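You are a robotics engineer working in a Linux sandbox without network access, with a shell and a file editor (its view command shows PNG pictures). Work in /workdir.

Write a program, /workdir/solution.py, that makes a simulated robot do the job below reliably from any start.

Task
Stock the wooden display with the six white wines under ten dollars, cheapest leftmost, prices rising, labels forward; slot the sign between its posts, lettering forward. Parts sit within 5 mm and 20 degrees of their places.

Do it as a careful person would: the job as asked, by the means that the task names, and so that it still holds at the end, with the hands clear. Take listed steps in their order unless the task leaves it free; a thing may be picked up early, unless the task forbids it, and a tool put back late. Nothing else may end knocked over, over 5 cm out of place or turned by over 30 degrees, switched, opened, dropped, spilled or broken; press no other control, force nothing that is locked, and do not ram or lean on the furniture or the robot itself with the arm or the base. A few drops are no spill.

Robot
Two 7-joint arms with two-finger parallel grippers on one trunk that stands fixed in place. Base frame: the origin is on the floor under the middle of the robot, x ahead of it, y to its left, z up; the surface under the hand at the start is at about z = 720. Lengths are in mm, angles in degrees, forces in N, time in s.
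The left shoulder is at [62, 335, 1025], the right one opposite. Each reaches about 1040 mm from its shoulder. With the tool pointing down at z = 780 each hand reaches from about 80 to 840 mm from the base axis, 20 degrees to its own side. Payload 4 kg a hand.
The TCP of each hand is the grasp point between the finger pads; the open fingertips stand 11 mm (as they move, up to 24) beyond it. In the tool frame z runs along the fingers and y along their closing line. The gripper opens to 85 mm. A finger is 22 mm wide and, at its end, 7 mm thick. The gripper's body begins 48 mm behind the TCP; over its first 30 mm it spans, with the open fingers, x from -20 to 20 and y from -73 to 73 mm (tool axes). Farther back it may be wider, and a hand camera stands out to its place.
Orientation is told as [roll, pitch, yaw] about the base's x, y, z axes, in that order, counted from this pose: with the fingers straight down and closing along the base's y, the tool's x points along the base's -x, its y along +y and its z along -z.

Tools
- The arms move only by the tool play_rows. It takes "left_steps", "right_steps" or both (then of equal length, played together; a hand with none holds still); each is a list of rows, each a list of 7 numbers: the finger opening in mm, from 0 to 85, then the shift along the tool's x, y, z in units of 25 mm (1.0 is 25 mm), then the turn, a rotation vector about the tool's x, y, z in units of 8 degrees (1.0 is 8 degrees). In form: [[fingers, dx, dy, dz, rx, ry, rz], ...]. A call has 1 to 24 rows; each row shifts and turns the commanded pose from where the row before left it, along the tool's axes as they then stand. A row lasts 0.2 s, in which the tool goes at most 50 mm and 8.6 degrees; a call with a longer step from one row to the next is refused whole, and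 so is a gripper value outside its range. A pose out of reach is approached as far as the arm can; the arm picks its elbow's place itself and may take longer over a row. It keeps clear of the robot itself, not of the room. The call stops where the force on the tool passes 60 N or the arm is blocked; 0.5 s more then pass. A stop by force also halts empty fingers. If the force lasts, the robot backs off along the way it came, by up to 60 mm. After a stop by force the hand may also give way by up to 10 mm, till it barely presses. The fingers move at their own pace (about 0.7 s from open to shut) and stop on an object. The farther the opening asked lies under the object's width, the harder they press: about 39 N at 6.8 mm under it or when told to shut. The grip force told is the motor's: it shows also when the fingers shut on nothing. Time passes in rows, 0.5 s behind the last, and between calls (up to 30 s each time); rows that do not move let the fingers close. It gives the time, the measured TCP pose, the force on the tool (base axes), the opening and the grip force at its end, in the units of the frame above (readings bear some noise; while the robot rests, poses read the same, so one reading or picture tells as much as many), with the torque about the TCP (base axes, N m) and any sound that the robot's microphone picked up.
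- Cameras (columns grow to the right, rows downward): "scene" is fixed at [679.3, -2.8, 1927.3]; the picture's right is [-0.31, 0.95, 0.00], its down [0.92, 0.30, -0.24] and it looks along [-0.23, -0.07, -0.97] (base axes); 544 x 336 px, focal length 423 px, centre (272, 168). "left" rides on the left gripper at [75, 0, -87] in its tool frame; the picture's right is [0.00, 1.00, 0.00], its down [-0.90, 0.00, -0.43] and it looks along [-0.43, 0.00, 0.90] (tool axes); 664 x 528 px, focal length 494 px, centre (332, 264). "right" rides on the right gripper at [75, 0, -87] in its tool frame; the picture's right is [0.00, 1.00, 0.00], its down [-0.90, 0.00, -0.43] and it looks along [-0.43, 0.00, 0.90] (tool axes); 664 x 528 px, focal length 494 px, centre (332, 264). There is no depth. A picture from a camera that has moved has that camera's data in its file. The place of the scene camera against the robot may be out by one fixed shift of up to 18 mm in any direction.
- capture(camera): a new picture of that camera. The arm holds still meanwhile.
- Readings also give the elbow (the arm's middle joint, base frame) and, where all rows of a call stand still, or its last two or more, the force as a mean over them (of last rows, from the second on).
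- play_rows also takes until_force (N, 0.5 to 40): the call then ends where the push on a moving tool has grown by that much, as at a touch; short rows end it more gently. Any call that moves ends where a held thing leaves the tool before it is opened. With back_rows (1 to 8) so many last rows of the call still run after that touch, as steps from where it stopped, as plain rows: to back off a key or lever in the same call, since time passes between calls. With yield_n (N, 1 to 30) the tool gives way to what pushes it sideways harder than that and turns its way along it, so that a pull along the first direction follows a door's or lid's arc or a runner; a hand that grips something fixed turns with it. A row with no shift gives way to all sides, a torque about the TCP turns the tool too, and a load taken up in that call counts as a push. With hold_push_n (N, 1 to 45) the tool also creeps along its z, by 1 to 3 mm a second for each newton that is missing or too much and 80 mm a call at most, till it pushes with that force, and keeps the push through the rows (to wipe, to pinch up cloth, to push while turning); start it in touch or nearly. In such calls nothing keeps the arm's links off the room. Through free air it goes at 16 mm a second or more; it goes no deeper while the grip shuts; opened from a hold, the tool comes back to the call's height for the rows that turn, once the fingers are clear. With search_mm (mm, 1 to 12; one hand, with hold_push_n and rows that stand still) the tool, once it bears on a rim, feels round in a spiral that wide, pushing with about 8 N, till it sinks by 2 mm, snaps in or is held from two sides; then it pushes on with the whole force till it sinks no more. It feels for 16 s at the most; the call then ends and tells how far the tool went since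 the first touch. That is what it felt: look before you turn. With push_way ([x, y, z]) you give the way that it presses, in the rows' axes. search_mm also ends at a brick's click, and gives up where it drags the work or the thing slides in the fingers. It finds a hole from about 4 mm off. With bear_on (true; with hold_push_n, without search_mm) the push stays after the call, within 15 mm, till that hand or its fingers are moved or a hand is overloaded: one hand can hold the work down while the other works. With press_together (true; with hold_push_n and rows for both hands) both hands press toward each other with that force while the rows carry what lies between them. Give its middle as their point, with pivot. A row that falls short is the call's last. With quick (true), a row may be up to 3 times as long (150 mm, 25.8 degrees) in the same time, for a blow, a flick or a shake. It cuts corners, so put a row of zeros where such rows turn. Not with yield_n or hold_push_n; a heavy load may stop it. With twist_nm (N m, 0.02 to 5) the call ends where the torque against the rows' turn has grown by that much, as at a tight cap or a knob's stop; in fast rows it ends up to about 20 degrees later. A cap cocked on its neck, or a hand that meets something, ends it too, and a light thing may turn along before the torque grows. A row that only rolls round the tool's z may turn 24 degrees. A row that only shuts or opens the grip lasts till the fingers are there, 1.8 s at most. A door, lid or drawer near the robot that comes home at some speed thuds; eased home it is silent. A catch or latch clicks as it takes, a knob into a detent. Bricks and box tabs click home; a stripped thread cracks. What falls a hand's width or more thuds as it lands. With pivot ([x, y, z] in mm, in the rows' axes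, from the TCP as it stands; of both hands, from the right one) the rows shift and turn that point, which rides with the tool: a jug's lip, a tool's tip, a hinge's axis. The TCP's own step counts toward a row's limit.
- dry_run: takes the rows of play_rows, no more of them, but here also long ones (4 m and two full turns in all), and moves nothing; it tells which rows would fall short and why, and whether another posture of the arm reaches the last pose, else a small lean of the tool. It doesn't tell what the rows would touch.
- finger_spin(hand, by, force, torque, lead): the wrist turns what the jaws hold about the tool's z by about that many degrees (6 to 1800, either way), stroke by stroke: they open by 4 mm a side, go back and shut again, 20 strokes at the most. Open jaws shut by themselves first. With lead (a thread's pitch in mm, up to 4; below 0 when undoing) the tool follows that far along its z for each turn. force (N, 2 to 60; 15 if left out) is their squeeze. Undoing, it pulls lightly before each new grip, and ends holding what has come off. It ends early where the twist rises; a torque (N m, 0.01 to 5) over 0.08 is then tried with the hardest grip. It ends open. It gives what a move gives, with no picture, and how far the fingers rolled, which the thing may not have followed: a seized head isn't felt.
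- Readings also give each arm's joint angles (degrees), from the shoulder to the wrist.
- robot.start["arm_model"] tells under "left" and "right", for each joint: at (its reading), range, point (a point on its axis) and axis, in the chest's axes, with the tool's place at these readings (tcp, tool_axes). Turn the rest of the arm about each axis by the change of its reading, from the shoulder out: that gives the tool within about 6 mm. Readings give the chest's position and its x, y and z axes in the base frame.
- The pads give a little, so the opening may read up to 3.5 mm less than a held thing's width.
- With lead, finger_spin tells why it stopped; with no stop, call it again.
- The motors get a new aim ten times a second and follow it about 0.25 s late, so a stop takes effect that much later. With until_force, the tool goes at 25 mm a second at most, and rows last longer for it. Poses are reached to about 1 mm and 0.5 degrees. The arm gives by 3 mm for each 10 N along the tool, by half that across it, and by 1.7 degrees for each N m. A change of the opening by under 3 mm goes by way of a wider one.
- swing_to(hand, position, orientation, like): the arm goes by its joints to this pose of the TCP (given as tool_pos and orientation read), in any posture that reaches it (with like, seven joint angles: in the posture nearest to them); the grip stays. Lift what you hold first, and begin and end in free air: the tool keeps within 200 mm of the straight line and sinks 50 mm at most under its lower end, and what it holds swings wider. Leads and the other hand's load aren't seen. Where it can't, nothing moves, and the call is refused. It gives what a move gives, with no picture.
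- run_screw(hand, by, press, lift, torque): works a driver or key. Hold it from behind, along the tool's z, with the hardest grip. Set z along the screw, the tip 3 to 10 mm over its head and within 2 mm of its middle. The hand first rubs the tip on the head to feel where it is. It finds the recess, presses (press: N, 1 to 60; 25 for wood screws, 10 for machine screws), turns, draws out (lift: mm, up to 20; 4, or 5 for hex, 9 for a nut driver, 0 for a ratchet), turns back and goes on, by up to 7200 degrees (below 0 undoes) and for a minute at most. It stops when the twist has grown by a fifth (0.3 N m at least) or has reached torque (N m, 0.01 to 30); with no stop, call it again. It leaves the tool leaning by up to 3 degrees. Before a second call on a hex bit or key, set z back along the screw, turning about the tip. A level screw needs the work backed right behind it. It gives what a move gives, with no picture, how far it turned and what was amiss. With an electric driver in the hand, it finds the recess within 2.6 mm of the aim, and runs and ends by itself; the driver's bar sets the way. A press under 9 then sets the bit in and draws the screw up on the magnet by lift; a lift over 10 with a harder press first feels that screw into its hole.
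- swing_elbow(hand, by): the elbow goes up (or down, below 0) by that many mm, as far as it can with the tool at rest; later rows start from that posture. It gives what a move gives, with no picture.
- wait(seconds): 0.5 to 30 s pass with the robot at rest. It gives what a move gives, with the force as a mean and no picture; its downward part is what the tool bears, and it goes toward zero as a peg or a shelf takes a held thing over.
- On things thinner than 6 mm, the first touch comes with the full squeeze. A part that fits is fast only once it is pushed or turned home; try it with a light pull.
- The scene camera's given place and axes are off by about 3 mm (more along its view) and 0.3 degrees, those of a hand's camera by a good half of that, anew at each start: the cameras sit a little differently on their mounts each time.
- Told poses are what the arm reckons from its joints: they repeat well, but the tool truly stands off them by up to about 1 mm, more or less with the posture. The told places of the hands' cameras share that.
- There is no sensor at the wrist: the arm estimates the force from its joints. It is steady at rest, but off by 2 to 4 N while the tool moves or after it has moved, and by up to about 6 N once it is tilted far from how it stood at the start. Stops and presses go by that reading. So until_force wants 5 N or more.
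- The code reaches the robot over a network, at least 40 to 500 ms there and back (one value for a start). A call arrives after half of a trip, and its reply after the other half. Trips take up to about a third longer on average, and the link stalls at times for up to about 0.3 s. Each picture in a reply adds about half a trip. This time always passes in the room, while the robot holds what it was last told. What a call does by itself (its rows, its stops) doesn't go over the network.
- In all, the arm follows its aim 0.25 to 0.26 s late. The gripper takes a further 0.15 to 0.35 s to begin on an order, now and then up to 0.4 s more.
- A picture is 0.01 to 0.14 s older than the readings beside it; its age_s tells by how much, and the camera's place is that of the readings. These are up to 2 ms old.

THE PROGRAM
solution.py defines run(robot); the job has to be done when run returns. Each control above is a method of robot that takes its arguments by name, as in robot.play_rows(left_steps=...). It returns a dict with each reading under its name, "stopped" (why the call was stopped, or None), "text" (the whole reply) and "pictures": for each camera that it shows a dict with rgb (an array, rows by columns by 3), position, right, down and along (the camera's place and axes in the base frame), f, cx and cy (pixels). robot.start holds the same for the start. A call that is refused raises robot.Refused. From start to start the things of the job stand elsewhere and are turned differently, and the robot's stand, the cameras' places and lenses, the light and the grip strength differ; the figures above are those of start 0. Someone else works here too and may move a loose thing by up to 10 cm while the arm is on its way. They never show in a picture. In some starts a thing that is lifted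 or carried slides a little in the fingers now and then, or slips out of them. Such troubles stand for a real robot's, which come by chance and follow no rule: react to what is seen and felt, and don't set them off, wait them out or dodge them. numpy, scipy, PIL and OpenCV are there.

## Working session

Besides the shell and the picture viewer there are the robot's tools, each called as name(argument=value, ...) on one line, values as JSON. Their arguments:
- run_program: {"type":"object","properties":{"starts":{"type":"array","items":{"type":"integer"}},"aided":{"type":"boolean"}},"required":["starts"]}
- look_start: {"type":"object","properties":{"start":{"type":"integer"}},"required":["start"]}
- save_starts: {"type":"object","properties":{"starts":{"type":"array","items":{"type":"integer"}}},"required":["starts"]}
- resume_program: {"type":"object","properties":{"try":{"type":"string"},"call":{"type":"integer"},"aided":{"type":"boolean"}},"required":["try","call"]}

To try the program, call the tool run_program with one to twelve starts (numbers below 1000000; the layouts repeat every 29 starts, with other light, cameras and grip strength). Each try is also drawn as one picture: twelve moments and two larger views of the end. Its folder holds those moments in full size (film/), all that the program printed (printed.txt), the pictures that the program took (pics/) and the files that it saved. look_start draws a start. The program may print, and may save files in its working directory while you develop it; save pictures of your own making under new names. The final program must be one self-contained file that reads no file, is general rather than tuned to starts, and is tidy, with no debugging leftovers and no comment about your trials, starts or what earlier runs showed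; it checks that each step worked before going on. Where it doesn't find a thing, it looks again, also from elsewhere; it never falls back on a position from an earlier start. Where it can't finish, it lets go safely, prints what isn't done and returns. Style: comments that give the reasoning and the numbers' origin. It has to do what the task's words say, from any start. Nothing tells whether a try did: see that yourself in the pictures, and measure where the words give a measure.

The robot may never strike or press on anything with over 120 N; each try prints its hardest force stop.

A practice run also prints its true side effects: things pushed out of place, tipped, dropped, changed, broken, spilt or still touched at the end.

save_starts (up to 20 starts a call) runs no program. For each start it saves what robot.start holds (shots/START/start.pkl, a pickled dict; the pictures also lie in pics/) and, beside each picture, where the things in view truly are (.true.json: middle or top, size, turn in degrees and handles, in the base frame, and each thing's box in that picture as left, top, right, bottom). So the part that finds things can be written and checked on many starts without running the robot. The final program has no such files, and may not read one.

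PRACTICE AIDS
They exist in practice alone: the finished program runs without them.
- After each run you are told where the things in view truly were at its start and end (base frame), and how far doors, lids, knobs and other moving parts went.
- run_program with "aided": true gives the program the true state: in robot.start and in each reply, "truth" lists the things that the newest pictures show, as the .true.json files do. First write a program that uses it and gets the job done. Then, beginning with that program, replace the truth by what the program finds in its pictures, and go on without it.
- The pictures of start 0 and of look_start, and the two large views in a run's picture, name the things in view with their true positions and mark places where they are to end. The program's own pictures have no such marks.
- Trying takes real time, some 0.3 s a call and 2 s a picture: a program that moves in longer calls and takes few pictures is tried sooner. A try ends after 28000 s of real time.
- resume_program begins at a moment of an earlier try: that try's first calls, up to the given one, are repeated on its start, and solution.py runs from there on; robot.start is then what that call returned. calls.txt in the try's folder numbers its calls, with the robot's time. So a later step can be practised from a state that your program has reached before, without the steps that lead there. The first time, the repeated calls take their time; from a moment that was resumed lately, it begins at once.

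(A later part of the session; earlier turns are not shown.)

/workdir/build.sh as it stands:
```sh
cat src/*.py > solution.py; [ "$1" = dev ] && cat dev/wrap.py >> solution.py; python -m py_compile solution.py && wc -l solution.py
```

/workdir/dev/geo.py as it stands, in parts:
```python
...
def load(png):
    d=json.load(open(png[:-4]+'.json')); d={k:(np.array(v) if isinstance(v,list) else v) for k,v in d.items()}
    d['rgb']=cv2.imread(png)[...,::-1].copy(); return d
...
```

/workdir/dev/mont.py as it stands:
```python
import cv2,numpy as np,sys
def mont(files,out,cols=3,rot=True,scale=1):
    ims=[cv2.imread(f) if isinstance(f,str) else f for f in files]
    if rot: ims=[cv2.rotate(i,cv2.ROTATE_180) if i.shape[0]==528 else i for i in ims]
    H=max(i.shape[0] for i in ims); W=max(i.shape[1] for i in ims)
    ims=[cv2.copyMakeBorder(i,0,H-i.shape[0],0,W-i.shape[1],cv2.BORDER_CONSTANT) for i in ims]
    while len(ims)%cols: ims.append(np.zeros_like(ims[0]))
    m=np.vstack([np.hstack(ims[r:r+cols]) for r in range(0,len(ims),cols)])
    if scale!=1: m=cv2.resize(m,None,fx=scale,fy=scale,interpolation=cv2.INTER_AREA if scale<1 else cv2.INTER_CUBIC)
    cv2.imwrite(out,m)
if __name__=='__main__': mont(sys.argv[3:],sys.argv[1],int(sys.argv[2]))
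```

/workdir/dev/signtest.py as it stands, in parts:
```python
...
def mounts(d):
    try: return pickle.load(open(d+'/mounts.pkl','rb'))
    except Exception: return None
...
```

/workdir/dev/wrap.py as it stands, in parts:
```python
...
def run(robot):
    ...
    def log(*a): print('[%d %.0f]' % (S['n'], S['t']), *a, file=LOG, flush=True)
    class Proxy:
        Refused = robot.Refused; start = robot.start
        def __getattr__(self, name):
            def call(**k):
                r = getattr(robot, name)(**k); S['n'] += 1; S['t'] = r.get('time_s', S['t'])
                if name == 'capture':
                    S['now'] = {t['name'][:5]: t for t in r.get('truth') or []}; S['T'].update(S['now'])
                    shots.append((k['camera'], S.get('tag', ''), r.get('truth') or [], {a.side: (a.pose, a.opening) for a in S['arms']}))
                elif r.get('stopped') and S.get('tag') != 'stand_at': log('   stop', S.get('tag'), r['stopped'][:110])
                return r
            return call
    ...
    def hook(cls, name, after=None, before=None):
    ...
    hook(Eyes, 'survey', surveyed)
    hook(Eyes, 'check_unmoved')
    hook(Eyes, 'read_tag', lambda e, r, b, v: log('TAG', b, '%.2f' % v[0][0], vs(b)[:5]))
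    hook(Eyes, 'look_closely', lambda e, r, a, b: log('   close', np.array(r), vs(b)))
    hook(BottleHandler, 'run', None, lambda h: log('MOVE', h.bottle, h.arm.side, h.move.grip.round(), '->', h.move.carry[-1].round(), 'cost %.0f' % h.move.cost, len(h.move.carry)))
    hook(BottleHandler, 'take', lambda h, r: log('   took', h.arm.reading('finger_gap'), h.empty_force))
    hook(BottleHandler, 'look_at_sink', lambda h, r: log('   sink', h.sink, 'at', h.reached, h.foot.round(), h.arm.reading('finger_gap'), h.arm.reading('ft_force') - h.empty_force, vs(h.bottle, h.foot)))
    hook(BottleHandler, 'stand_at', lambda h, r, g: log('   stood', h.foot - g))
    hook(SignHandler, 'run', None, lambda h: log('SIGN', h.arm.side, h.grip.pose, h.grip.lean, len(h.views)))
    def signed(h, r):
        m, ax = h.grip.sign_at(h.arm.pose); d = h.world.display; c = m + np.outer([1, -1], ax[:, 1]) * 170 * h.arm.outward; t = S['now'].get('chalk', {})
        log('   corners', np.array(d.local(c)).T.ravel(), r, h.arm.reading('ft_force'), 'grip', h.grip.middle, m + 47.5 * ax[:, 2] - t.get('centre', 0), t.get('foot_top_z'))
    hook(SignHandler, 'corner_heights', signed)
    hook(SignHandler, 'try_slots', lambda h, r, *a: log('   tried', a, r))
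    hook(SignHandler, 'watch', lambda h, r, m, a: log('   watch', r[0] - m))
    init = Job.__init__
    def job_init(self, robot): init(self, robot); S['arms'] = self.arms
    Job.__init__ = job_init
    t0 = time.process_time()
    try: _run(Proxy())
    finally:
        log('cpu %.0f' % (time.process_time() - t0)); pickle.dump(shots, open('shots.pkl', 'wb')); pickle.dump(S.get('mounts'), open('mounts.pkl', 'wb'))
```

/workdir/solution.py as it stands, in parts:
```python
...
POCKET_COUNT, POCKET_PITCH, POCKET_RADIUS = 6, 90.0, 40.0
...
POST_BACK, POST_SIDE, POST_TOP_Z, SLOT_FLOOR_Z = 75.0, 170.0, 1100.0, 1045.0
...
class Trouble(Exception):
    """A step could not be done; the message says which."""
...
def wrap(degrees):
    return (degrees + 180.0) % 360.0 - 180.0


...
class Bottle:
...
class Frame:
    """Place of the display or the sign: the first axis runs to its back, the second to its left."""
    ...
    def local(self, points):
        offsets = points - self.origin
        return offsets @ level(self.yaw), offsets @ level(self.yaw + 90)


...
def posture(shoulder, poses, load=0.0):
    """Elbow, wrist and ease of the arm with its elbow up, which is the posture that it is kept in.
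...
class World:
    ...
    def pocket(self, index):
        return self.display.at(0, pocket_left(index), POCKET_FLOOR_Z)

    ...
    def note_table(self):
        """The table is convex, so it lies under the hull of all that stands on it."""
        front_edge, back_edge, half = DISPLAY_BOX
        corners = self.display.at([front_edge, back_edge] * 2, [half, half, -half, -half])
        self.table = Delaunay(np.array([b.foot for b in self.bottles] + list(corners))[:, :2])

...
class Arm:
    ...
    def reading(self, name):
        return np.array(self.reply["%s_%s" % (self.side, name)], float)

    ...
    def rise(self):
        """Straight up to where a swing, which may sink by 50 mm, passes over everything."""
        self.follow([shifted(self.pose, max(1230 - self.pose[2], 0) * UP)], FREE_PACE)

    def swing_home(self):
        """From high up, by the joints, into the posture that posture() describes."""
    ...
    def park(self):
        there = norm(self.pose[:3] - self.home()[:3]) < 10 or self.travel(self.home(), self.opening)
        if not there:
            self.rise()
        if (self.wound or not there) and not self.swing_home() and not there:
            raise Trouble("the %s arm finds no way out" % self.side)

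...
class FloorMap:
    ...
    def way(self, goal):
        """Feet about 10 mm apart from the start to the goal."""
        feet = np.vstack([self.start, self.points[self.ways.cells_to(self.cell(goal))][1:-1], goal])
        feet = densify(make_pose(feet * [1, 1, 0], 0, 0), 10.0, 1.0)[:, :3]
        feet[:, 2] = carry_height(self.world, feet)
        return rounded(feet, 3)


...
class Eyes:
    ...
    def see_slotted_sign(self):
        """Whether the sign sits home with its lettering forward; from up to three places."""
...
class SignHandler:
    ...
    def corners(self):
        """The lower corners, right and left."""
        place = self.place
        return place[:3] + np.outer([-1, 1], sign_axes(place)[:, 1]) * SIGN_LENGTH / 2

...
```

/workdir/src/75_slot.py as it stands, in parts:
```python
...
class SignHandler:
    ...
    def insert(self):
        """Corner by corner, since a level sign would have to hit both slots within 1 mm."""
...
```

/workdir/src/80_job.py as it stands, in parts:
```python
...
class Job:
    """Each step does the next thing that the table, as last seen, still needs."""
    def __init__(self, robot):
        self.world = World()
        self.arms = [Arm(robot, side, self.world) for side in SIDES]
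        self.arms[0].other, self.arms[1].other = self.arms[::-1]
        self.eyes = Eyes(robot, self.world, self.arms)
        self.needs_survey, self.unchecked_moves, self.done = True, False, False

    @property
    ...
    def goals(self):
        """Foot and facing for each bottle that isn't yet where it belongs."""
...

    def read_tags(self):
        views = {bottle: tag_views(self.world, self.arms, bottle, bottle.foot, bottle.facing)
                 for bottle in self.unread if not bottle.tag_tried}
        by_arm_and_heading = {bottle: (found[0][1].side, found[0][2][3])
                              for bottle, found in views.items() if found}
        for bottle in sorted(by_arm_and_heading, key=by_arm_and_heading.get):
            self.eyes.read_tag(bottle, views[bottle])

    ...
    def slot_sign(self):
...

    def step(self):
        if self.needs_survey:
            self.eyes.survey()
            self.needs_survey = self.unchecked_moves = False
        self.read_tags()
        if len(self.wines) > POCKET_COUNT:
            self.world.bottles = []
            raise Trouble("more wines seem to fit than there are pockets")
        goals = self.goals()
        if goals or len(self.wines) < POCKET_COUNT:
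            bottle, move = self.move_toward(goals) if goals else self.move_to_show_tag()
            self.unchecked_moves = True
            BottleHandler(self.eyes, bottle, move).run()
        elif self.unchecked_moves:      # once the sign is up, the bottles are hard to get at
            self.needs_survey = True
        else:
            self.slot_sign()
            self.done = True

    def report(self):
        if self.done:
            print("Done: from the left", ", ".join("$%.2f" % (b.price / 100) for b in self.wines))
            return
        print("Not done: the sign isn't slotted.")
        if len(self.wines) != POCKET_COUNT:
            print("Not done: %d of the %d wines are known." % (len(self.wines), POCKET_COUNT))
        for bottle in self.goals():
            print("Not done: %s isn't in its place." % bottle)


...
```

```bash
cd /workdir && python - <<'EOF'
def sub(f,a,b):
    s=open(f).read(); assert s.count(a)==1,(f,a,s.count(a)); open(f,'w').write(s.replace(a,b))
f='src/80_job.py'
sub(f,'''        self.needs_survey, self.unchecked_moves, self.done = True, False, False
''','''        self.unfolded, self.needs_survey, self.unchecked_moves = False, True, False
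        self.sign_slotted, self.sign_seen_home = False, None
''')
sub(f,'''    def read_tags(self):''','''    def unfold(self):
        """Takes both arms high up and into their usual posture. One may be in the other's way."""
        for arm in self.arms:
            arm.rise()
        waiting = [arm for arm in self.arms if not arm.swing_home()]
        if not all([arm.swing_home() for arm in waiting]):
            raise Trouble("the arms don't get into their working posture")
        self.unfolded = True

    def read_tags(self):''')
sub(f,'''    def step(self):
        if self.needs_survey:''','''    def step(self):
        if not self.unfolded:
            self.unfold()
        if self.sign_slotted:
            self.sign_seen_home = self.eyes.see_slotted_sign()
            return
        if self.needs_survey:''')
sub(f,'''            self.slot_sign()
            self.done = True
''','''            self.slot_sign()
''')
s=open(f).read(); s=s[:s.index('    def report(self):')]+'''    def clear_hands(self):
        for arm in self.arms:
            try:
                arm.park()
            except Trouble as trouble:
                print("Trouble: %s." % trouble)

    def report(self):
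        undone = ["%s isn't in its place" % bottle for bottle in self.goals()]
        if len(self.wines) != POCKET_COUNT:
            undone.append("%d of the %d wines are known" % (len(self.wines), POCKET_COUNT))
        if not self.sign_seen_home:
            undone.append("the sign isn't %s" % ("seen to sit home" if self.sign_slotted else "slotted"))
        for what in undone:
            print("Not done: %s." % what)
        if not undone:
            prices = ", ".join("$%.2f" % (bottle.price / 100) for bottle in self.wines)
            print("Done: from the left %s, and the sign is up." % prices)


def run(robot):
    job, troubles = Job(robot), 0
    for _ in range(40):                 # a job without troubles takes about ten steps
        try:
            job.step()
        except (Trouble, robot.Refused) as trouble:
            print("Trouble: %s." % trouble)
            job.needs_survey, troubles = True, troubles + 1
        if job.sign_seen_home is not None or troubles > 8:
            break
    job.clear_hands()
    job.report()
'''
open(f,'w').write(s)
s=open('dev/wrap.py').read()
a=s.index("    hook(SignHandler, 'run'"); b=s.index("    init = Job.__init__")
s=s[:a]+'''    hook(SignHandler, 'run', None, lambda h: log('SIGN', h.way.lean, h.way.retilt, [g.pose for g in h.grips]))
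    def felt(h, r, *a):
        log('   felt', np.array(h.way.display.local(h.corners)).T.ravel(), POST_TOP_Z - h.corners[:, 2], *[np.r_[a.reading('ft_force'), a.reading('finger_gap')].round() for a in h.arms])
    for name in ('feel', 'carry', 'retilt', 'put_back', 'draw_out'): hook(SignHandler, name, felt)
    for name in ('enter_right', 'enter_left', 'insert'): hook(SignHandler, name, lambda h, r, *a, name=name: log('  ', name, r))
    hook(Eyes, 'check_sign_from_above')
    hook(Eyes, 'see_slotted_sign', lambda e, r: log('SEEN', r, S['T'].get('chalk')))
    g = globals()
    for name in ('find_sign', 'find_lettering'):
        def logged(*a, f=g[name], name=name):
            r = f(*a); log('  ', name, r); return r
        g[name] = logged
'''+s[b:]
s=s.replace("S.get('tag') != 'stand_at'","S.get('tag') not in ('stand_at',)").replace("r['stopped'][:110]","r['stopped'][:70]")
s=s.replace("    def job_init(self, robot): init(self, robot); S['arms'] = self.arms","    def job_init(self, robot):\n        init(self, robot); S['arms'] = self.arms\n        if 'preset' in g: preset(self)")
s=s.replace("    class Proxy:","    if 'arm_model' not in robot.start: robot.start['arm_model'] = pickle.load(open('/workdir/shots/2/start.pkl','rb'))['arm_model']\n    class Proxy:")
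s=s.replace("        log('cpu %.0f'","        if 'preset' in globals(): print(open('log.txt').read()[-4500:])\n        log('cpu %.0f'")
open('dev/wrap.py','w').write(s)
open('dev/preset.py','w').write('''
def preset(j):
    import re, pickle
    w = j.world; w.in_doubt = False; j.unfolded, j.needs_survey = True, False; j.eyes.calibrated = True
    line = [l for l in open('/workdir/runs/%s/log.txt' % RUN) if 'SURVEY' in l][0]
    dx, dy, dyaw, sx, sy, syaw = map(float, re.findall(r'-?\\d+\\.?\\d*', line.split('display')[1])[:6])
    try:
        for k, m in pickle.load(open('/workdir/runs/%s/mounts.pkl' % RUN, 'rb')).items(): j.eyes.mounts[k][:] = m
    except Exception as e: print(e)
    w.display = Frame(np.array([dx + ERR[0], dy + ERR[1], 0]), dyaw + ERR[2]); w.sign = Frame(np.array([round(sx / 50 - .3) * 50 + 15 + dx - round(dx / 50 - .5) * 50 - 25, sy, 726.]), syaw)
    for (x, y), f in [((-20, 378), -166), ((-20, -248), 156), ((-20, -506), 140), ((171, 487), -150)]: w.bottles.append(Bottle(np.array([sx + x, sy + y, 720.]), f, False))
    for i in range(6): w.bottles.append(Bottle(w.pocket(i), 180., True, 500 + i))
    w.note_table()
''')
EOF
cat > mk_sign.sh <<'EOF'
cat src/*.py dev/wrap.py dev/preset.py > solution.py; echo "RUN = '$1'; ERR = (${2:-0, 0, 0})" >> solution.py; python -m py_compile solution.py
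EOF
sh mk_sign.sh 023_start13; grep SURVEY runs/014_start5/log.txt runs/023_start13/log.txt | head -4; ls runs/014_start5
```

```text
runs/023_start13/log.txt:[47 83] SURVEY display [524.2 -35.9] 0.01 sign [314.3 -35.8] 0.00 10
runs/023_start13/log.txt:[158 305] SURVEY display [524.2 -35.9] 0.01 sign [314.3 -35.6] 0.08 10
runs/023_start13/log.txt:[331 633] SURVEY display [524.2 -35.9] 0.01 sign [314.4 -35.7] 0.03 10
runs/023_start13/log.txt:[433 851] SURVEY display [524.2 -35.9] 0.01 sign [314.4 -35.6] 0.03 10
calls.txt
film
film.png
log.txt
pics
printed.txt
shots.pkl
solution.py
```

resume_program(try="023_start13", call=433, aided=true)

```text
start 13: the program ran to its end; ended at 2001 s after 577 calls; force stops 0; side effects: none; picture: runs/030_start13/film.png
truly, at the start (base frame, mm): pinot gris bottle middle [360.0, 452.0, 868.0], turned -179.0 degrees; riesling bottle middle [722.0, -357.0, 868.0], turned -106.0 degrees; chenin blanc bottle middle [432.0, -530.0, 868.0], turned -178.0 degrees; chardonnay bottle middle [398.0, -40.0, 868.0], turned -105.0 degrees; sauvignon blanc bottle middle [662.0, 180.0, 868.0], turned -96.0 degrees; viognier bottle middle [556.0, -417.0, 868.0], turned 25.0 degrees; chalkboard sign middle [315.0, -35.0, 773.0], turned -90.0 degrees; muscadet bottle middle [289.0, -283.0, 868.0], turned -114.0 degrees; merlot bottle middle [289.0, 344.0, 868.0], turned -76.0 degrees
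truly, at the end (base frame, mm): pinot gris bottle middle [519.0, 190.0, 886.0], turned -93.0 degrees; riesling bottle middle [518.0, 100.0, 886.0], turned -90.0 degrees; chenin blanc bottle middle [520.0, 10.0, 886.0], turned -92.0 degrees; chardonnay bottle middle [519.0, -81.0, 886.0], turned -92.0 degrees; sauvignon blanc bottle middle [518.0, -171.0, 886.0], turned -90.0 degrees; viognier bottle middle [518.0, -262.0, 886.0], turned -89.0 degrees; chalkboard sign middle [307.0, -37.0, 789.0], turned -90.0 degrees; semillon bottle middle [480.0, 452.0, 868.0], turned -60.0 degrees; merlot bottle middle [289.0, 344.0, 868.0], turned -76.0 degrees
-1.   0. ] f0 tilt 0
[504 1850]      the bottle for $10.99 at (295, -286) facing 156 True musca? err [ 0.4 -0.3  0. ] f0 tilt 0
[504 1850]      the bottle for $5.00 at (524, 189) facing 178 True pinot err [-0.9 -0.5  0. ] f1 tilt 0
[504 1850]      the bottle for $5.03 at (525, -81) facing 178 True chard err [ 0.3 -0.1  0. ] f0 tilt 0
[504 1850]      the bottle for $5.02 at (526, 9) facing 178 True cheni err [-0.5 -0.3  0. ] f0 tilt 0
[504 1850]      the bottle at (294, -546) facing 140 False gamay? err [-0.6 -1.2  0. ] f0 tilt 0
[504 1850] SIGN 6 0 [array([307.5,  62.1, 809. , -90.4,  15. ,   0. ]), array([ 306. , -157.9,  809. ,   89.6,    0. ,    0. ])]
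[512 1876]    find_sign Frame(origin=array([307.8, -26.9, 726. ]), yaw=np.float64(-0.29000000000000015))
[512 1876]    raised in check_sign_from_above the sign seems to have been moved
[515 1884]    raised in run the sign seems to have been moved
[563 1960]    find_sign Frame(origin=array([305.7, -37.5, 726. ]), yaw=np.float64(-0.3900000000000001))
[563 1960] SURVEY display [524.2 -35.9] 0.01 sign [305.7 -37.5] -0.39 10
[563 1960]      the bottle for $12.49 at (484, 455) facing -150 True semil? err [-1.2 -0.5  0. ] f0 tilt 0
[563 1960]      the bottle for $10.99 at (294, -285) facing 156 True musca? err [-0.1 -0.   0. ] f0 tilt 0
[563 1960]      the bottle for $5.01 at (523, 99) facing -180 True riesl err [-0.8 -0.8  0. ] f0 tilt 0
[563 1960]      the bottle for $5.05 at (524, -263) facing -178 True viogn err [-0.3 -0.9  0. ] f1 tilt 0
[563 1960]      the bottle for $5.04 at (523, -171) facing -178 True sauvi err [-0.6 -0.1  0. ] f2 tilt 0
[563 1960]      the bottle for $5.00 at (524, 190) facing -180 True pinot err [-1.  -0.1  0. ] f3 tilt 0
[563 1960]      the bottle for $5.03 at (525, -81) facing 178 True chard err [ 0.2 -0.   0. ] f0 tilt 0
[563 1960]      the bottle at (294, 345) facing -164 False merlo? err [-0.7 -0.6  0. ] f2 tilt 0
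[563 1960]      the bottle for $5.02 at (525, 10) facing 178 True cheni err [-0.7 -0.2  0. ] f0 tilt 0
[563 1960]      the bottle at (294, -546) facing 142 False gamay? err [-0.5 -0.9  0. ] f2 tilt 0
[563 1960] SIGN 6 0 [array([306.3,  62.4, 809. , -90.4,  15. ,   0. ]), array([ 304.8, -157.5,  809. ,   89.6,    0. ,    0. ])]
[570 1985]    find_sign Frame(origin=array([307.6, -52.9, 726. ]), yaw=np.float64(-0.3900000000000001))
[570 1985]    raised in check_sign_from_above the sign seems to have been moved
[573 1992]    raised in run the sign seems to have been moved
```

```bash
cd /workdir; grep -v "the bottle" runs/030_start13/log.txt | head -40 | cut -c1-190; sed -n '433,460p' runs/030_start13/calls.txt | tr '\n' ';'
```

```text
[0 0] SIGN 6 0 [array([314.2,  44.2, 809. , -90. ,  21. ,   0. ]), array([ 314.2, -155.8,  809. ,   90. ,    0. ,    0. ])]
[7 872]    find_sign Frame(origin=array([315.8, -35.7, 726. ]), yaw=np.float64(0.009999999999999565))
[13 890]    felt [-209.5 -170.2 -209.8  169.8] [244.4 244. ] [ 1.  0. -0.  6.] [-1. -0. -3.  6.]
[14 894]    felt [ -89.3 -171.7  -89.5  168.3] [21.4 21.1] [ 2.  2. -1.  6.] [-1. -3.  0.  6.]
[14 894]    felt [ -89.3 -171.7  -89.5  168.3] [21.4 21.1] [ 2.  2. -1.  6.] [-1. -3.  0.  6.]
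[15 896]    felt [  30.2 -164.8   27.7  174.8] [ -7.9 -23.3] [ 1. -1. -1.  6.] [-1. -0.  0.  6.]
[16 900]    felt [  75.1 -164.6   72.7  175. ] [ -8.1 -24.2] [ 3.  0. -1.  6.] [-2.  0. -1.  6.]
[17 902]    felt [  75.8 -164.9   74.5  174.8] [ 7.5 -8.1] [ 2. -2. -0.  6.] [-1.  0. -0.  6.]
[18 906]    stop feel stopped in row 14 (right hand): the force on the tool changed by as mu
[18 906]    felt [  75.7 -168.8   74.5  170.7] [ 7.9 -9.6] [ 1.  0. -0.  6.] [-1.  2.  0.  6.]
[18 906]    enter_right (0, np.float64(167.80925481360603))
[19 907]    felt [  75.6 -168.8   73.8  170.8] [ 7.9 -6.6] [2. 1. 0. 6.] [2. 1. 0. 6.]
[20 909]    felt [  75.9 -168.6   75.1  171.4] [7.3 8.2] [ 2. -2. -0.  6.] [ 1. -0. -1.  6.]
[20 909]    enter_left [0, 0]
[21 913]    stop feel stopped in row 14 (right hand): the force on the tool changed by as mu
[21 913]    felt [  76.  -167.3   76.1  172.7] [28.2 27.1] [ 4. -1.  0.  6.] [ 4.  1. -2.  6.]
[22 915]    stop feel stopped in row 6 (left hand): the force on the tool changed by as much
[22 915]    felt [  76.2 -167.1   76.   172.9] [36.5 32.9] [ 3. -3. -1.  6.] [ 2. -1. -1.  6.]
[23 917]    stop feel stopped in row 4 (left hand): the force on the tool changed by as much
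[23 917]    felt [  76.2 -167.    76.4  173. ] [36.3 33.6] [ 2. -1.  1.  6.] [ 4. -1. -1.  6.]
[24 918]    stop feel stopped in row 3 (right hand): the force on the tool changed by as muc
[24 918]    felt [  76.1 -167.    76.2  173. ] [36.6 34.1] [ 6. -1.  0.  6.] [-0. -1. -2.  6.]
[25 920]    stop feel stopped in row 4 (left hand): the force on the tool changed by as much
[25 920]    felt [  76.5 -167.    76.1  173. ] [37.  34.9] [ 6. -2.  1.  6.] [ 2. -2. -1.  6.]
[26 922]    stop feel stopped in row 4 (left hand): the force on the tool changed by as much
[26 922]    felt [  76.4 -167.2   76.5  172.8] [37.7 36.1] [ 1.  1. -0.  6.] [ 4.  0. -0.  6.]
[26 922]    raised in insert the sign sticks in its slots
[27 925]    felt [  72.6 -164.4   72.2  175.2] [ -8.  -23.7] [ 2. -1. -1.  6.] [-1.  0. -1.  6.]
[28 926]    felt [  74.9 -164.6   73.8  175.1] [ -7.7 -23.2] [ 2. -1. -1.  6.] [-1.  1.  0.  6.]
[29 928]    felt [  75.8 -164.4   74.7  175.2] [ 7.2 -9. ] [ 1. -2. -0.  6.] [-0.  1. -0.  6.]
[30 932]    stop feel stopped in row 13 (right hand): the force on the tool changed by as mu
[30 932]    felt [  76.2 -168.3   73.7  171.3] [ 7.9 -9.3] [1. 1. 2. 6.] [ 0.  2. -1.  6.]
[30 932]    enter_right (0, np.float64(167.27756495567468))
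[31 934]    felt [  76.  -168.3   74.3  171.3] [ 8.1 -6.7] [ 0.  0. -0.  6.] [ 1.  2. -2.  6.]
[32 936]    felt [  75.8 -167.4   76.2  172.6] [7.9 8.4] [-0. -2.  2.  6.] [ 3.  1. -1.  6.]
[32 936]    enter_left [0, 0]
[33 940]    stop feel stopped in row 15 (right hand): the force on the tool changed by as mu
[33 940]    felt [  76.4 -167.    76.1  173. ] [31.6 31.6] [ 1. -1. -1.  6.] [ 4.  0. -2.  6.]
[34 942]    stop feel stopped in row 6 (right hand): the force on the tool changed by as muc
[34 942]    felt [  76.4 -166.9   76.1  173.1] [37.4 35.5] [ 3. -2.  1.  6.] [ 4.  2. -0.  6.]
433 850.9 s play_rows;434 864.1 s play_rows;435 866.0 s play_rows;436 869.7 s play_rows;437 871.5 s play_rows;438 871.9 s capture;439 872.5 s capture;440 873.0 s capture;441 877.9 s play_rows;442 879.8 s swing_elbow;443 880.9 s play_rows;444 884.7 s play_rows;445 887.2 s play_rows;446 889.6 s play_rows;447 894.0 s play_rows;448 896.4 s play_rows;449 899.5 s play_rows;450 901.8 s play_rows;451 905.6 s play_rows;452 906.8 s play_rows;453 909.1 s play_rows;454 912.7 s play_rows;455 914.9 s play_rows;456 916.6 s play_rows;457 918.3 s play_rows;458 919.9 s play_rows;459 921.6 s play_rows;460 925.1 s play_rows;
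```

View /workdir/runs/030_start13/film.png

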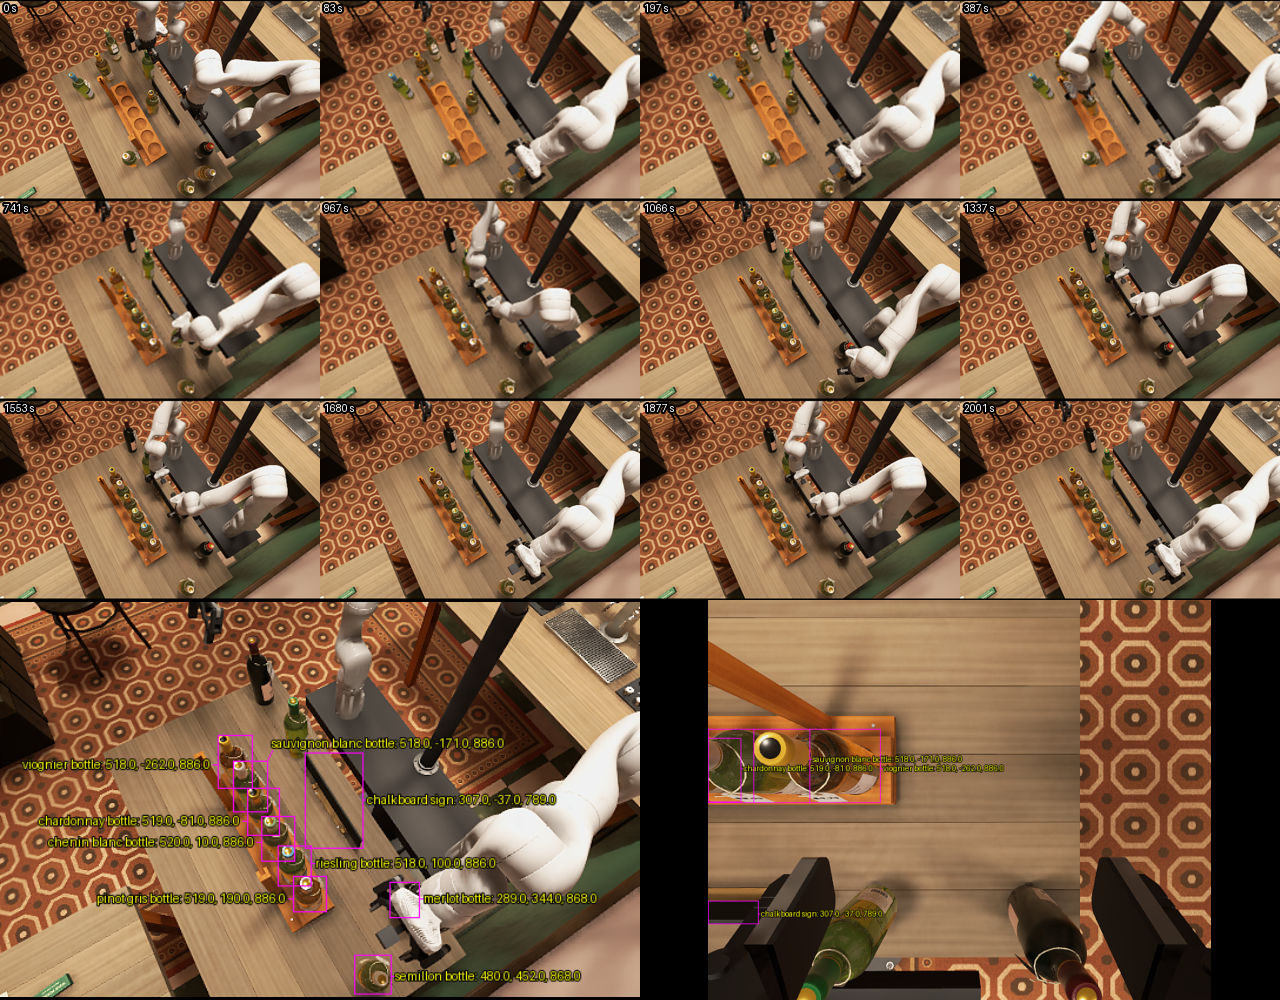

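```bash
cd /workdir && grep -v "the bottle" runs/030_start13/log.txt | sed -n '44,75p' | cut -c1-170; sed -n '470,500p' runs/030_start13/calls.txt | tr '\n' ';'; python - <<'EOF'
import sys; sys.path.insert(0,'/workdir/dev')
import glob
from mont import mont
import cv2
F=sorted(glob.glob('/workdir/runs/030_start13/pics/*.png'),key=lambda f:int(f.split('/')[-1].split('_')[0])); print([f[-14:] for f in F[:9]])
EOF
```

```text
[36 946]    felt [  76.6 -166.8   76.   173.2] [43.9 41.4] [ 4. -2. -0.  6.] [ 2. -1. -0.  6.]
[37 948]    stop feel stopped in row 4 (left hand): the force on the tool changed by as much
[37 948]    felt [  76.6 -166.9   75.8  173.1] [44.2 42.3] [ 6. -1. -1.  6.] [ 2. -3. -2.  6.]
[38 949]    stop feel stopped in row 3 (left hand): the force on the tool changed by as much
[38 949]    felt [  76.5 -166.9   76.1  173.1] [44.  43.2] [ 7. -2. -2.  6.] [ 4. -0. -1.  6.]
[38 949]    raised in insert the sign sticks in its slots
[39 953]    felt [  72.7 -164.6   70.7  175.1] [ -9.3 -22.8] [ 2. -3. -3.  6.] [-2.  3.  1.  6.]
[41 958]    felt [ -89.5 -169.7  -90.1  170.3] [20.7 20.9] [2. 2. 0. 6.] [-2. -1. -1.  6.]
[45 967]    stop put_back stopped in row 8 (left hand): the force on the tool changed by as much
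[45 967]    felt [-210.3 -169.6 -208.2  170.4] [371.  368.8] [2. 2. 0. 6.] [-1. -3. -2.  6.]
[48 974]    raised in run the sign sticks in its slots
[95 1049]    find_sign Frame(origin=array([314.6, -37.3, 726. ]), yaw=np.float64(-0.09000000000000002))
[95 1049] SURVEY display [524.2 -35.9] 0.01 sign [314.6 -37.3] -0.09 10
[113 1111] SIGN 6 0 [array([314.8,  82.7, 809. , -90.1,  15. ,   0. ]), array([ 314.4, -137.3,  809. ,   89.9,    3. ,    0. ])]
[120 1120]    find_sign Frame(origin=array([315.4, -37.6, 726. ]), yaw=np.float64(-0.19000000000000028))
[124 1135]    felt [-211.2 -171.2 -209.   168.8] [244.1 244.6] [ 1. -1. -0.  6.] [ 0.  0. -1.  6.]
[125 1138]    felt [ -90.2 -170.2  -89.5  169.8] [20.6 20.6] [ 1. -4. -1.  6.] [-0.  4. -2.  6.]
[125 1138]    felt [ -90.2 -170.2  -89.5  169.8] [20.6 20.6] [ 1. -4. -1.  6.] [-0.  4. -2.  6.]
[126 1140]    felt [  29.8 -164.4   28.   175.3] [ -9.3 -23.4] [ 0. -3. -1.  6.] [-1.  4. -1.  6.]
[127 1143]    felt [  75.9 -164.3   73.3  175.2] [ -7.2 -24.7] [ 0. -4. -0.  6.] [ 0.  4. -1.  6.]
[128 1146]    felt [  75.8 -164.2   74.   175.4] [ 7.8 -8.8] [ 1. -4. -0.  6.] [0. 5. 0. 6.]
[129 1150]    stop feel stopped in row 17 (right hand): the force on the tool changed by as mu
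[129 1150]    felt [  75.8 -170.4   74.2  169.2] [ 8.1 -8.4] [ 1. -0. -1.  6.] [ 1.  3. -0.  6.]
[129 1150]    enter_right (0, np.float64(169.36806942532235))
[130 1151]    felt [  75.8 -170.3   74.5  169.4] [ 8.1 -7.3] [ 2.  1. -1.  6.] [ 1.  1. -0.  6.]
[131 1154]    felt [  75.6 -169.8   75.4  170.2] [7.4 7.3] [ 3. -2.  1.  6.] [ 2. -1. -1.  6.]
[131 1154]    enter_left [0, 0]
[132 1157]    stop feel stopped in row 13 (left hand): the force on the tool changed by as muc
[132 1157]    felt [  76.2 -169.1   76.1  170.9] [26.1 26.1] [ 4. -3. -0.  6.] [ 3.  1. -1.  6.]
[133 1159]    stop feel stopped in row 5 (right hand): the force on the tool changed by as muc
[133 1159]    felt [  76.2 -169.3   76.2  170.7] [30.9 30.6] [ 2. -4. -1.  6.] [ 4.  1. -0.  6.]
[134 1161]    stop feel stopped in row 3 (right hand): the force on the tool changed by as muc
470 947.7 s play_rows;471 949.4 s play_rows;472 952.9 s play_rows;473 955.6 s play_rows;474 957.9 s play_rows;475 961.4 s play_rows;476 963.5 s play_rows;477 964.6 s play_rows;478 967.2 s play_rows;479 969.6 s play_rows;480 971.4 s play_rows;481 974.0 s play_rows;482 976.1 s play_rows;483 978.2 s play_rows;484 980.2 s play_rows;485 983.3 s play_rows;486 983.8 s capture;487 986.9 s play_rows;488 987.3 s capture;489 990.4 s play_rows;490 990.8 s capture;491 993.4 s play_rows;492 994.9 s play_rows;493 995.4 s capture;494 998.9 s play_rows;495 999.3 s capture;496 1002.1 s play_rows;497 1002.5 s capture;498 1004.7 s play_rows;499 1007.1 s swing_elbow;500 1008.2 s play_rows;['/490_scene.png', 's/491_left.png', '/492_right.png', '/540_scene.png', '/542_right.png', '/544_right.png', '/547_right.png', '/549_right.png', '/551_right.png']
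```

```bash
cd /workdir && wc -l src/*.py dev/wrap.py dev/preset.py && cat src/75_slot.py
```

```text
     1 src/00_doc.py
   317 src/10_model.py
   190 src/20_arm.py
   227 src/30_plan.py
    86 src/35_views.py
   113 src/40_see.py
   141 src/42_bottle.py
   189 src/44_survey.py
   123 src/50_sign.py
   163 src/60_eyes.py
   151 src/70_carry.py
   197 src/75_slot.py
   160 src/80_job.py
    74 dev/wrap.py
    13 dev/preset.py
  2145 total


# ---------------------------------------------------------------------------------------------
# Handling the sign
# ---------------------------------------------------------------------------------------------

SLOT_PACE, CREEP_PACE = (2.5, 0.4), (0.7, 0.4)  # a stop comes 0.25 s late: by 3 mm and by 1 mm
SLOT_SEARCH = (0, 1.5, -1.5, 3, -3, 4.5, -4.5)  # each try covers the 2 mm of play


class SignHandler:
    """Slots the sign with both hands. Held at two points it can't turn between the pads, so the
    hands' poses tell where it is and a touch at its corners is felt; nor does it fall if one hand
    loses its hold."""

    def __init__(self, eyes, way, grips):
        self.eyes, self.way, self.grips = eyes, way, list(grips)
        self.arms = [grip.arm for grip in grips]
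        self.retilted = 0.0

    @property
    def holding(self):
        return [abs(arm.reading("finger_gap") - SIGN_THICKNESS) < 3.5 for arm in self.arms]

    @property
    def place(self):
        """By the turn and shift that best take the hands from their grips to where they are."""
        def marks(poses):
            axes = np.swapaxes(tool_axes(np.array(poses)), 1, 2)
            points = np.array(poses)[:, None, :3] + 20 * np.hstack([axes, -axes])
            return points.mean((0, 1)), (points - points.mean((0, 1))).reshape(-1, 3)

        then, before = marks([grip.pose for grip in self.grips])
        now, after = marks([arm.pose for arm in self.arms])
        turn, start = Rotation.align_vectors(after, before)[0].as_matrix(), self.grips[0].place
        return sign_place(now + turn @ (start[:3] - then), turn @ sign_axes(start))

    @property
    def corners(self):
        """The lower corners, right and left."""
        place = self.place
        return place[:3] + np.outer([-1, 1], sign_axes(place)[:, 1]) * SIGN_LENGTH / 2

    def set_fingers(self, opening):
        for arm in self.arms:
            arm.opening = opening
        play({arm: [arm.pose, arm.pose] for arm in self.arms})

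    def move(self, places, pace, **options):
        """Takes the sign through these places. Returns why it stopped early, or None.

        In each call the hands make one and the same rigid move from where they are, so that no
        strain builds up between them.
        """
        while len(places):
            here = self.place
            places = densify(np.vstack([here, places]), *pace)[1:]
            ways = {arm: SignGrip(arm, arm.pose, here).poses_at(places) for arm in self.arms}
            count = min(arm.rows_in_one_call(poses) for arm, poses in ways.items())
            stopped = play({arm: poses[:count] for arm, poses in ways.items()}, **options)
            if stopped:
                return stopped
            places = places[count:]
            for arm in self.arms if pace == CARRY_PACE else []:
                arm.raise_strayed_elbow()
        return None

    def check_hold(self):
        if not all(self.holding):
            for arm in self.arms:
                arm.rest()
        if not all(self.holding):
            raise Trouble("the sign slipped out of the fingers")

    def carry(self, place):
        for _ in range(3):
            stopped = self.move([place], CARRY_PACE)
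            self.check_hold()
            if not stopped:
                return
        raise Trouble("the sign didn't get to the posts: %s" % stopped)

    def feel(self, places, pace):
        """Goes until it touches. Returns how deep the right and the left corner then are."""
        self.move(places, pace, until_force=TOUCH)
        self.check_hold()
        return POST_TOP_Z - self.corners[:, 2]

    def retilt(self, by):
        """One hand after the other takes a new grip at the same point."""
        for k, arm in enumerate(self.arms if by else []):
            self.check_hold()
            pose = arm.pose + [0, 0, 0, 0, by, 0]
            arm.set_fingers(SIGN_THICKNESS + 12)
            arm.follow([pose], CARRY_PACE)
            arm.set_fingers(0)
            self.grips[k] = self.grips[k].tilted(by)
        self.retilted += by

    def enter_right(self):
        """Finds the right slot with the lower corner, then its end. Returns where they are."""
        way = self.way
        for back in SLOT_SEARCH:
            self.feel([way.over_posts(back)], FINE_PACE)
            entry = way.place([back, back], ENTRY_OUT, ENTRY_DEPTH, ENTRY_PITCH)
            if self.feel([entry], SLOT_PACE)[0] > ENTRY_DEPTH / 2:
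                self.feel([way.place([back, back], SLOT_END + 5, ENTRY_DEPTH, ENTRY_PITCH)], CREEP_PACE)
                return back, -way.display.local(self.corners[0])[1] - 1
            self.move([way.over_posts(back)], FINE_PACE)
        raise Trouble("the sign's right corner doesn't find its slot")

    def enter_left(self, right_back, out):
        """With the right corner at its slot's end, the left one can only miss across its slot."""
        for back in SLOT_SEARCH[:5]:
            backs = [right_back, right_back + back]
            raised = self.way.place(backs, out, ENTRY_DEPTH, ENTRY_PITCH)
            self.feel([raised], SLOT_PACE)
            if self.feel([self.way.place(backs, out, ENTRY_DEPTH, 0)], SLOT_PACE)[1] > ENTRY_DEPTH / 2:
                return backs
            self.move([raised], SLOT_PACE)
        raise Trouble("the sign's left corner doesn't find its slot")

    def insert(self):
        """Corner by corner, since a level sign would have to hit both slots within 1 mm."""
        right_back, out = self.enter_right()
        down = self.way.down(self.enter_left(right_back, out), out)
        for _ in range(6):              # the slots' sides may rub enough to stop the arms early
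            depths = self.feel(down[down[:, 2] < max(self.place[2], SLOT_FLOOR_Z)], SLOT_PACE)
            if depths.min() > SLOT_DEPTH - 2.5:
                return
        raise Trouble("the sign sticks in its slots")

    def draw_out(self):
        """Straight up, and from the posts' tops on into the lean."""
        rise = POST_TOP_Z + ENTRY_DEPTH - self.corners[:, 2].min()
        back, left = self.way.display.local(self.corners)
        places = self.way.down(back - POST_BACK, -left[0])[::-1]
        places = [*places[places[:, 2] > self.place[2]], self.way.over_posts()]
        if rise > 2:
            self.move(places, FINE_PACE)

    def slot(self):
        self.carry(self.way.lifted)
        self.carry(self.way.before_caps)
        self.retilt(self.way.retilt)
        self.carry(self.way.before_posts)
        for tries_left in (1, 0):
            try:
                return self.insert()
            except Trouble:
                self.draw_out()
                if not (tries_left and all(self.holding)):
                    self.move([self.way.before_posts], FINE_PACE)
                    raise

    def put_back(self):
        """From anywhere on its way to the posts, into its stand."""
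        way = self.way
        if self.place[2] > way.lifted[2] + 10:
            self.move([way.before_caps], CARRY_PACE)
            self.retilt(-self.retilted)
        self.move([way.lifted, way.over_stand(35)], CARRY_PACE)
        for back in SLOT_SEARCH:
            self.move([way.over_stand(35, back)], FINE_PACE)
            self.move([way.over_stand(-2, back)], FINE_PACE, until_force=TOUCH)
            if self.place[2] < way.stand.origin[2] + 8:
                return

    def take(self):
        self.eyes.check_unmoved()
        self.eyes.check_sign_from_above()
        for grip in self.grips:
            if grip.arm.follow([grip.pose], CARRY_PACE, until_force=TOUCH):
                raise Trouble("a hand touched something on its way to the sign")
        self.set_fingers(0)
        if not all(self.holding):
            raise Trouble("the fingers missed the sign")

    def run(self):
        """False if a hand finds no way to its grip."""
        if not all(grip.arm.go(backed_off(grip.pose, APPROACH)) for grip in self.grips):
            return False
        try:
            self.take()
            self.slot()
        except Trouble:
            try:
                if any(self.holding):
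                    self.put_back()
            finally:
                self.set_fingers(OPEN)
                for arm in self.arms:
                    arm.follow([backed_off(arm.pose, APPROACH)], CARRY_PACE)
            raise
        self.set_fingers(OPEN)
        self.draw_out()                 # the open hands go back the way that they came
        return True
```

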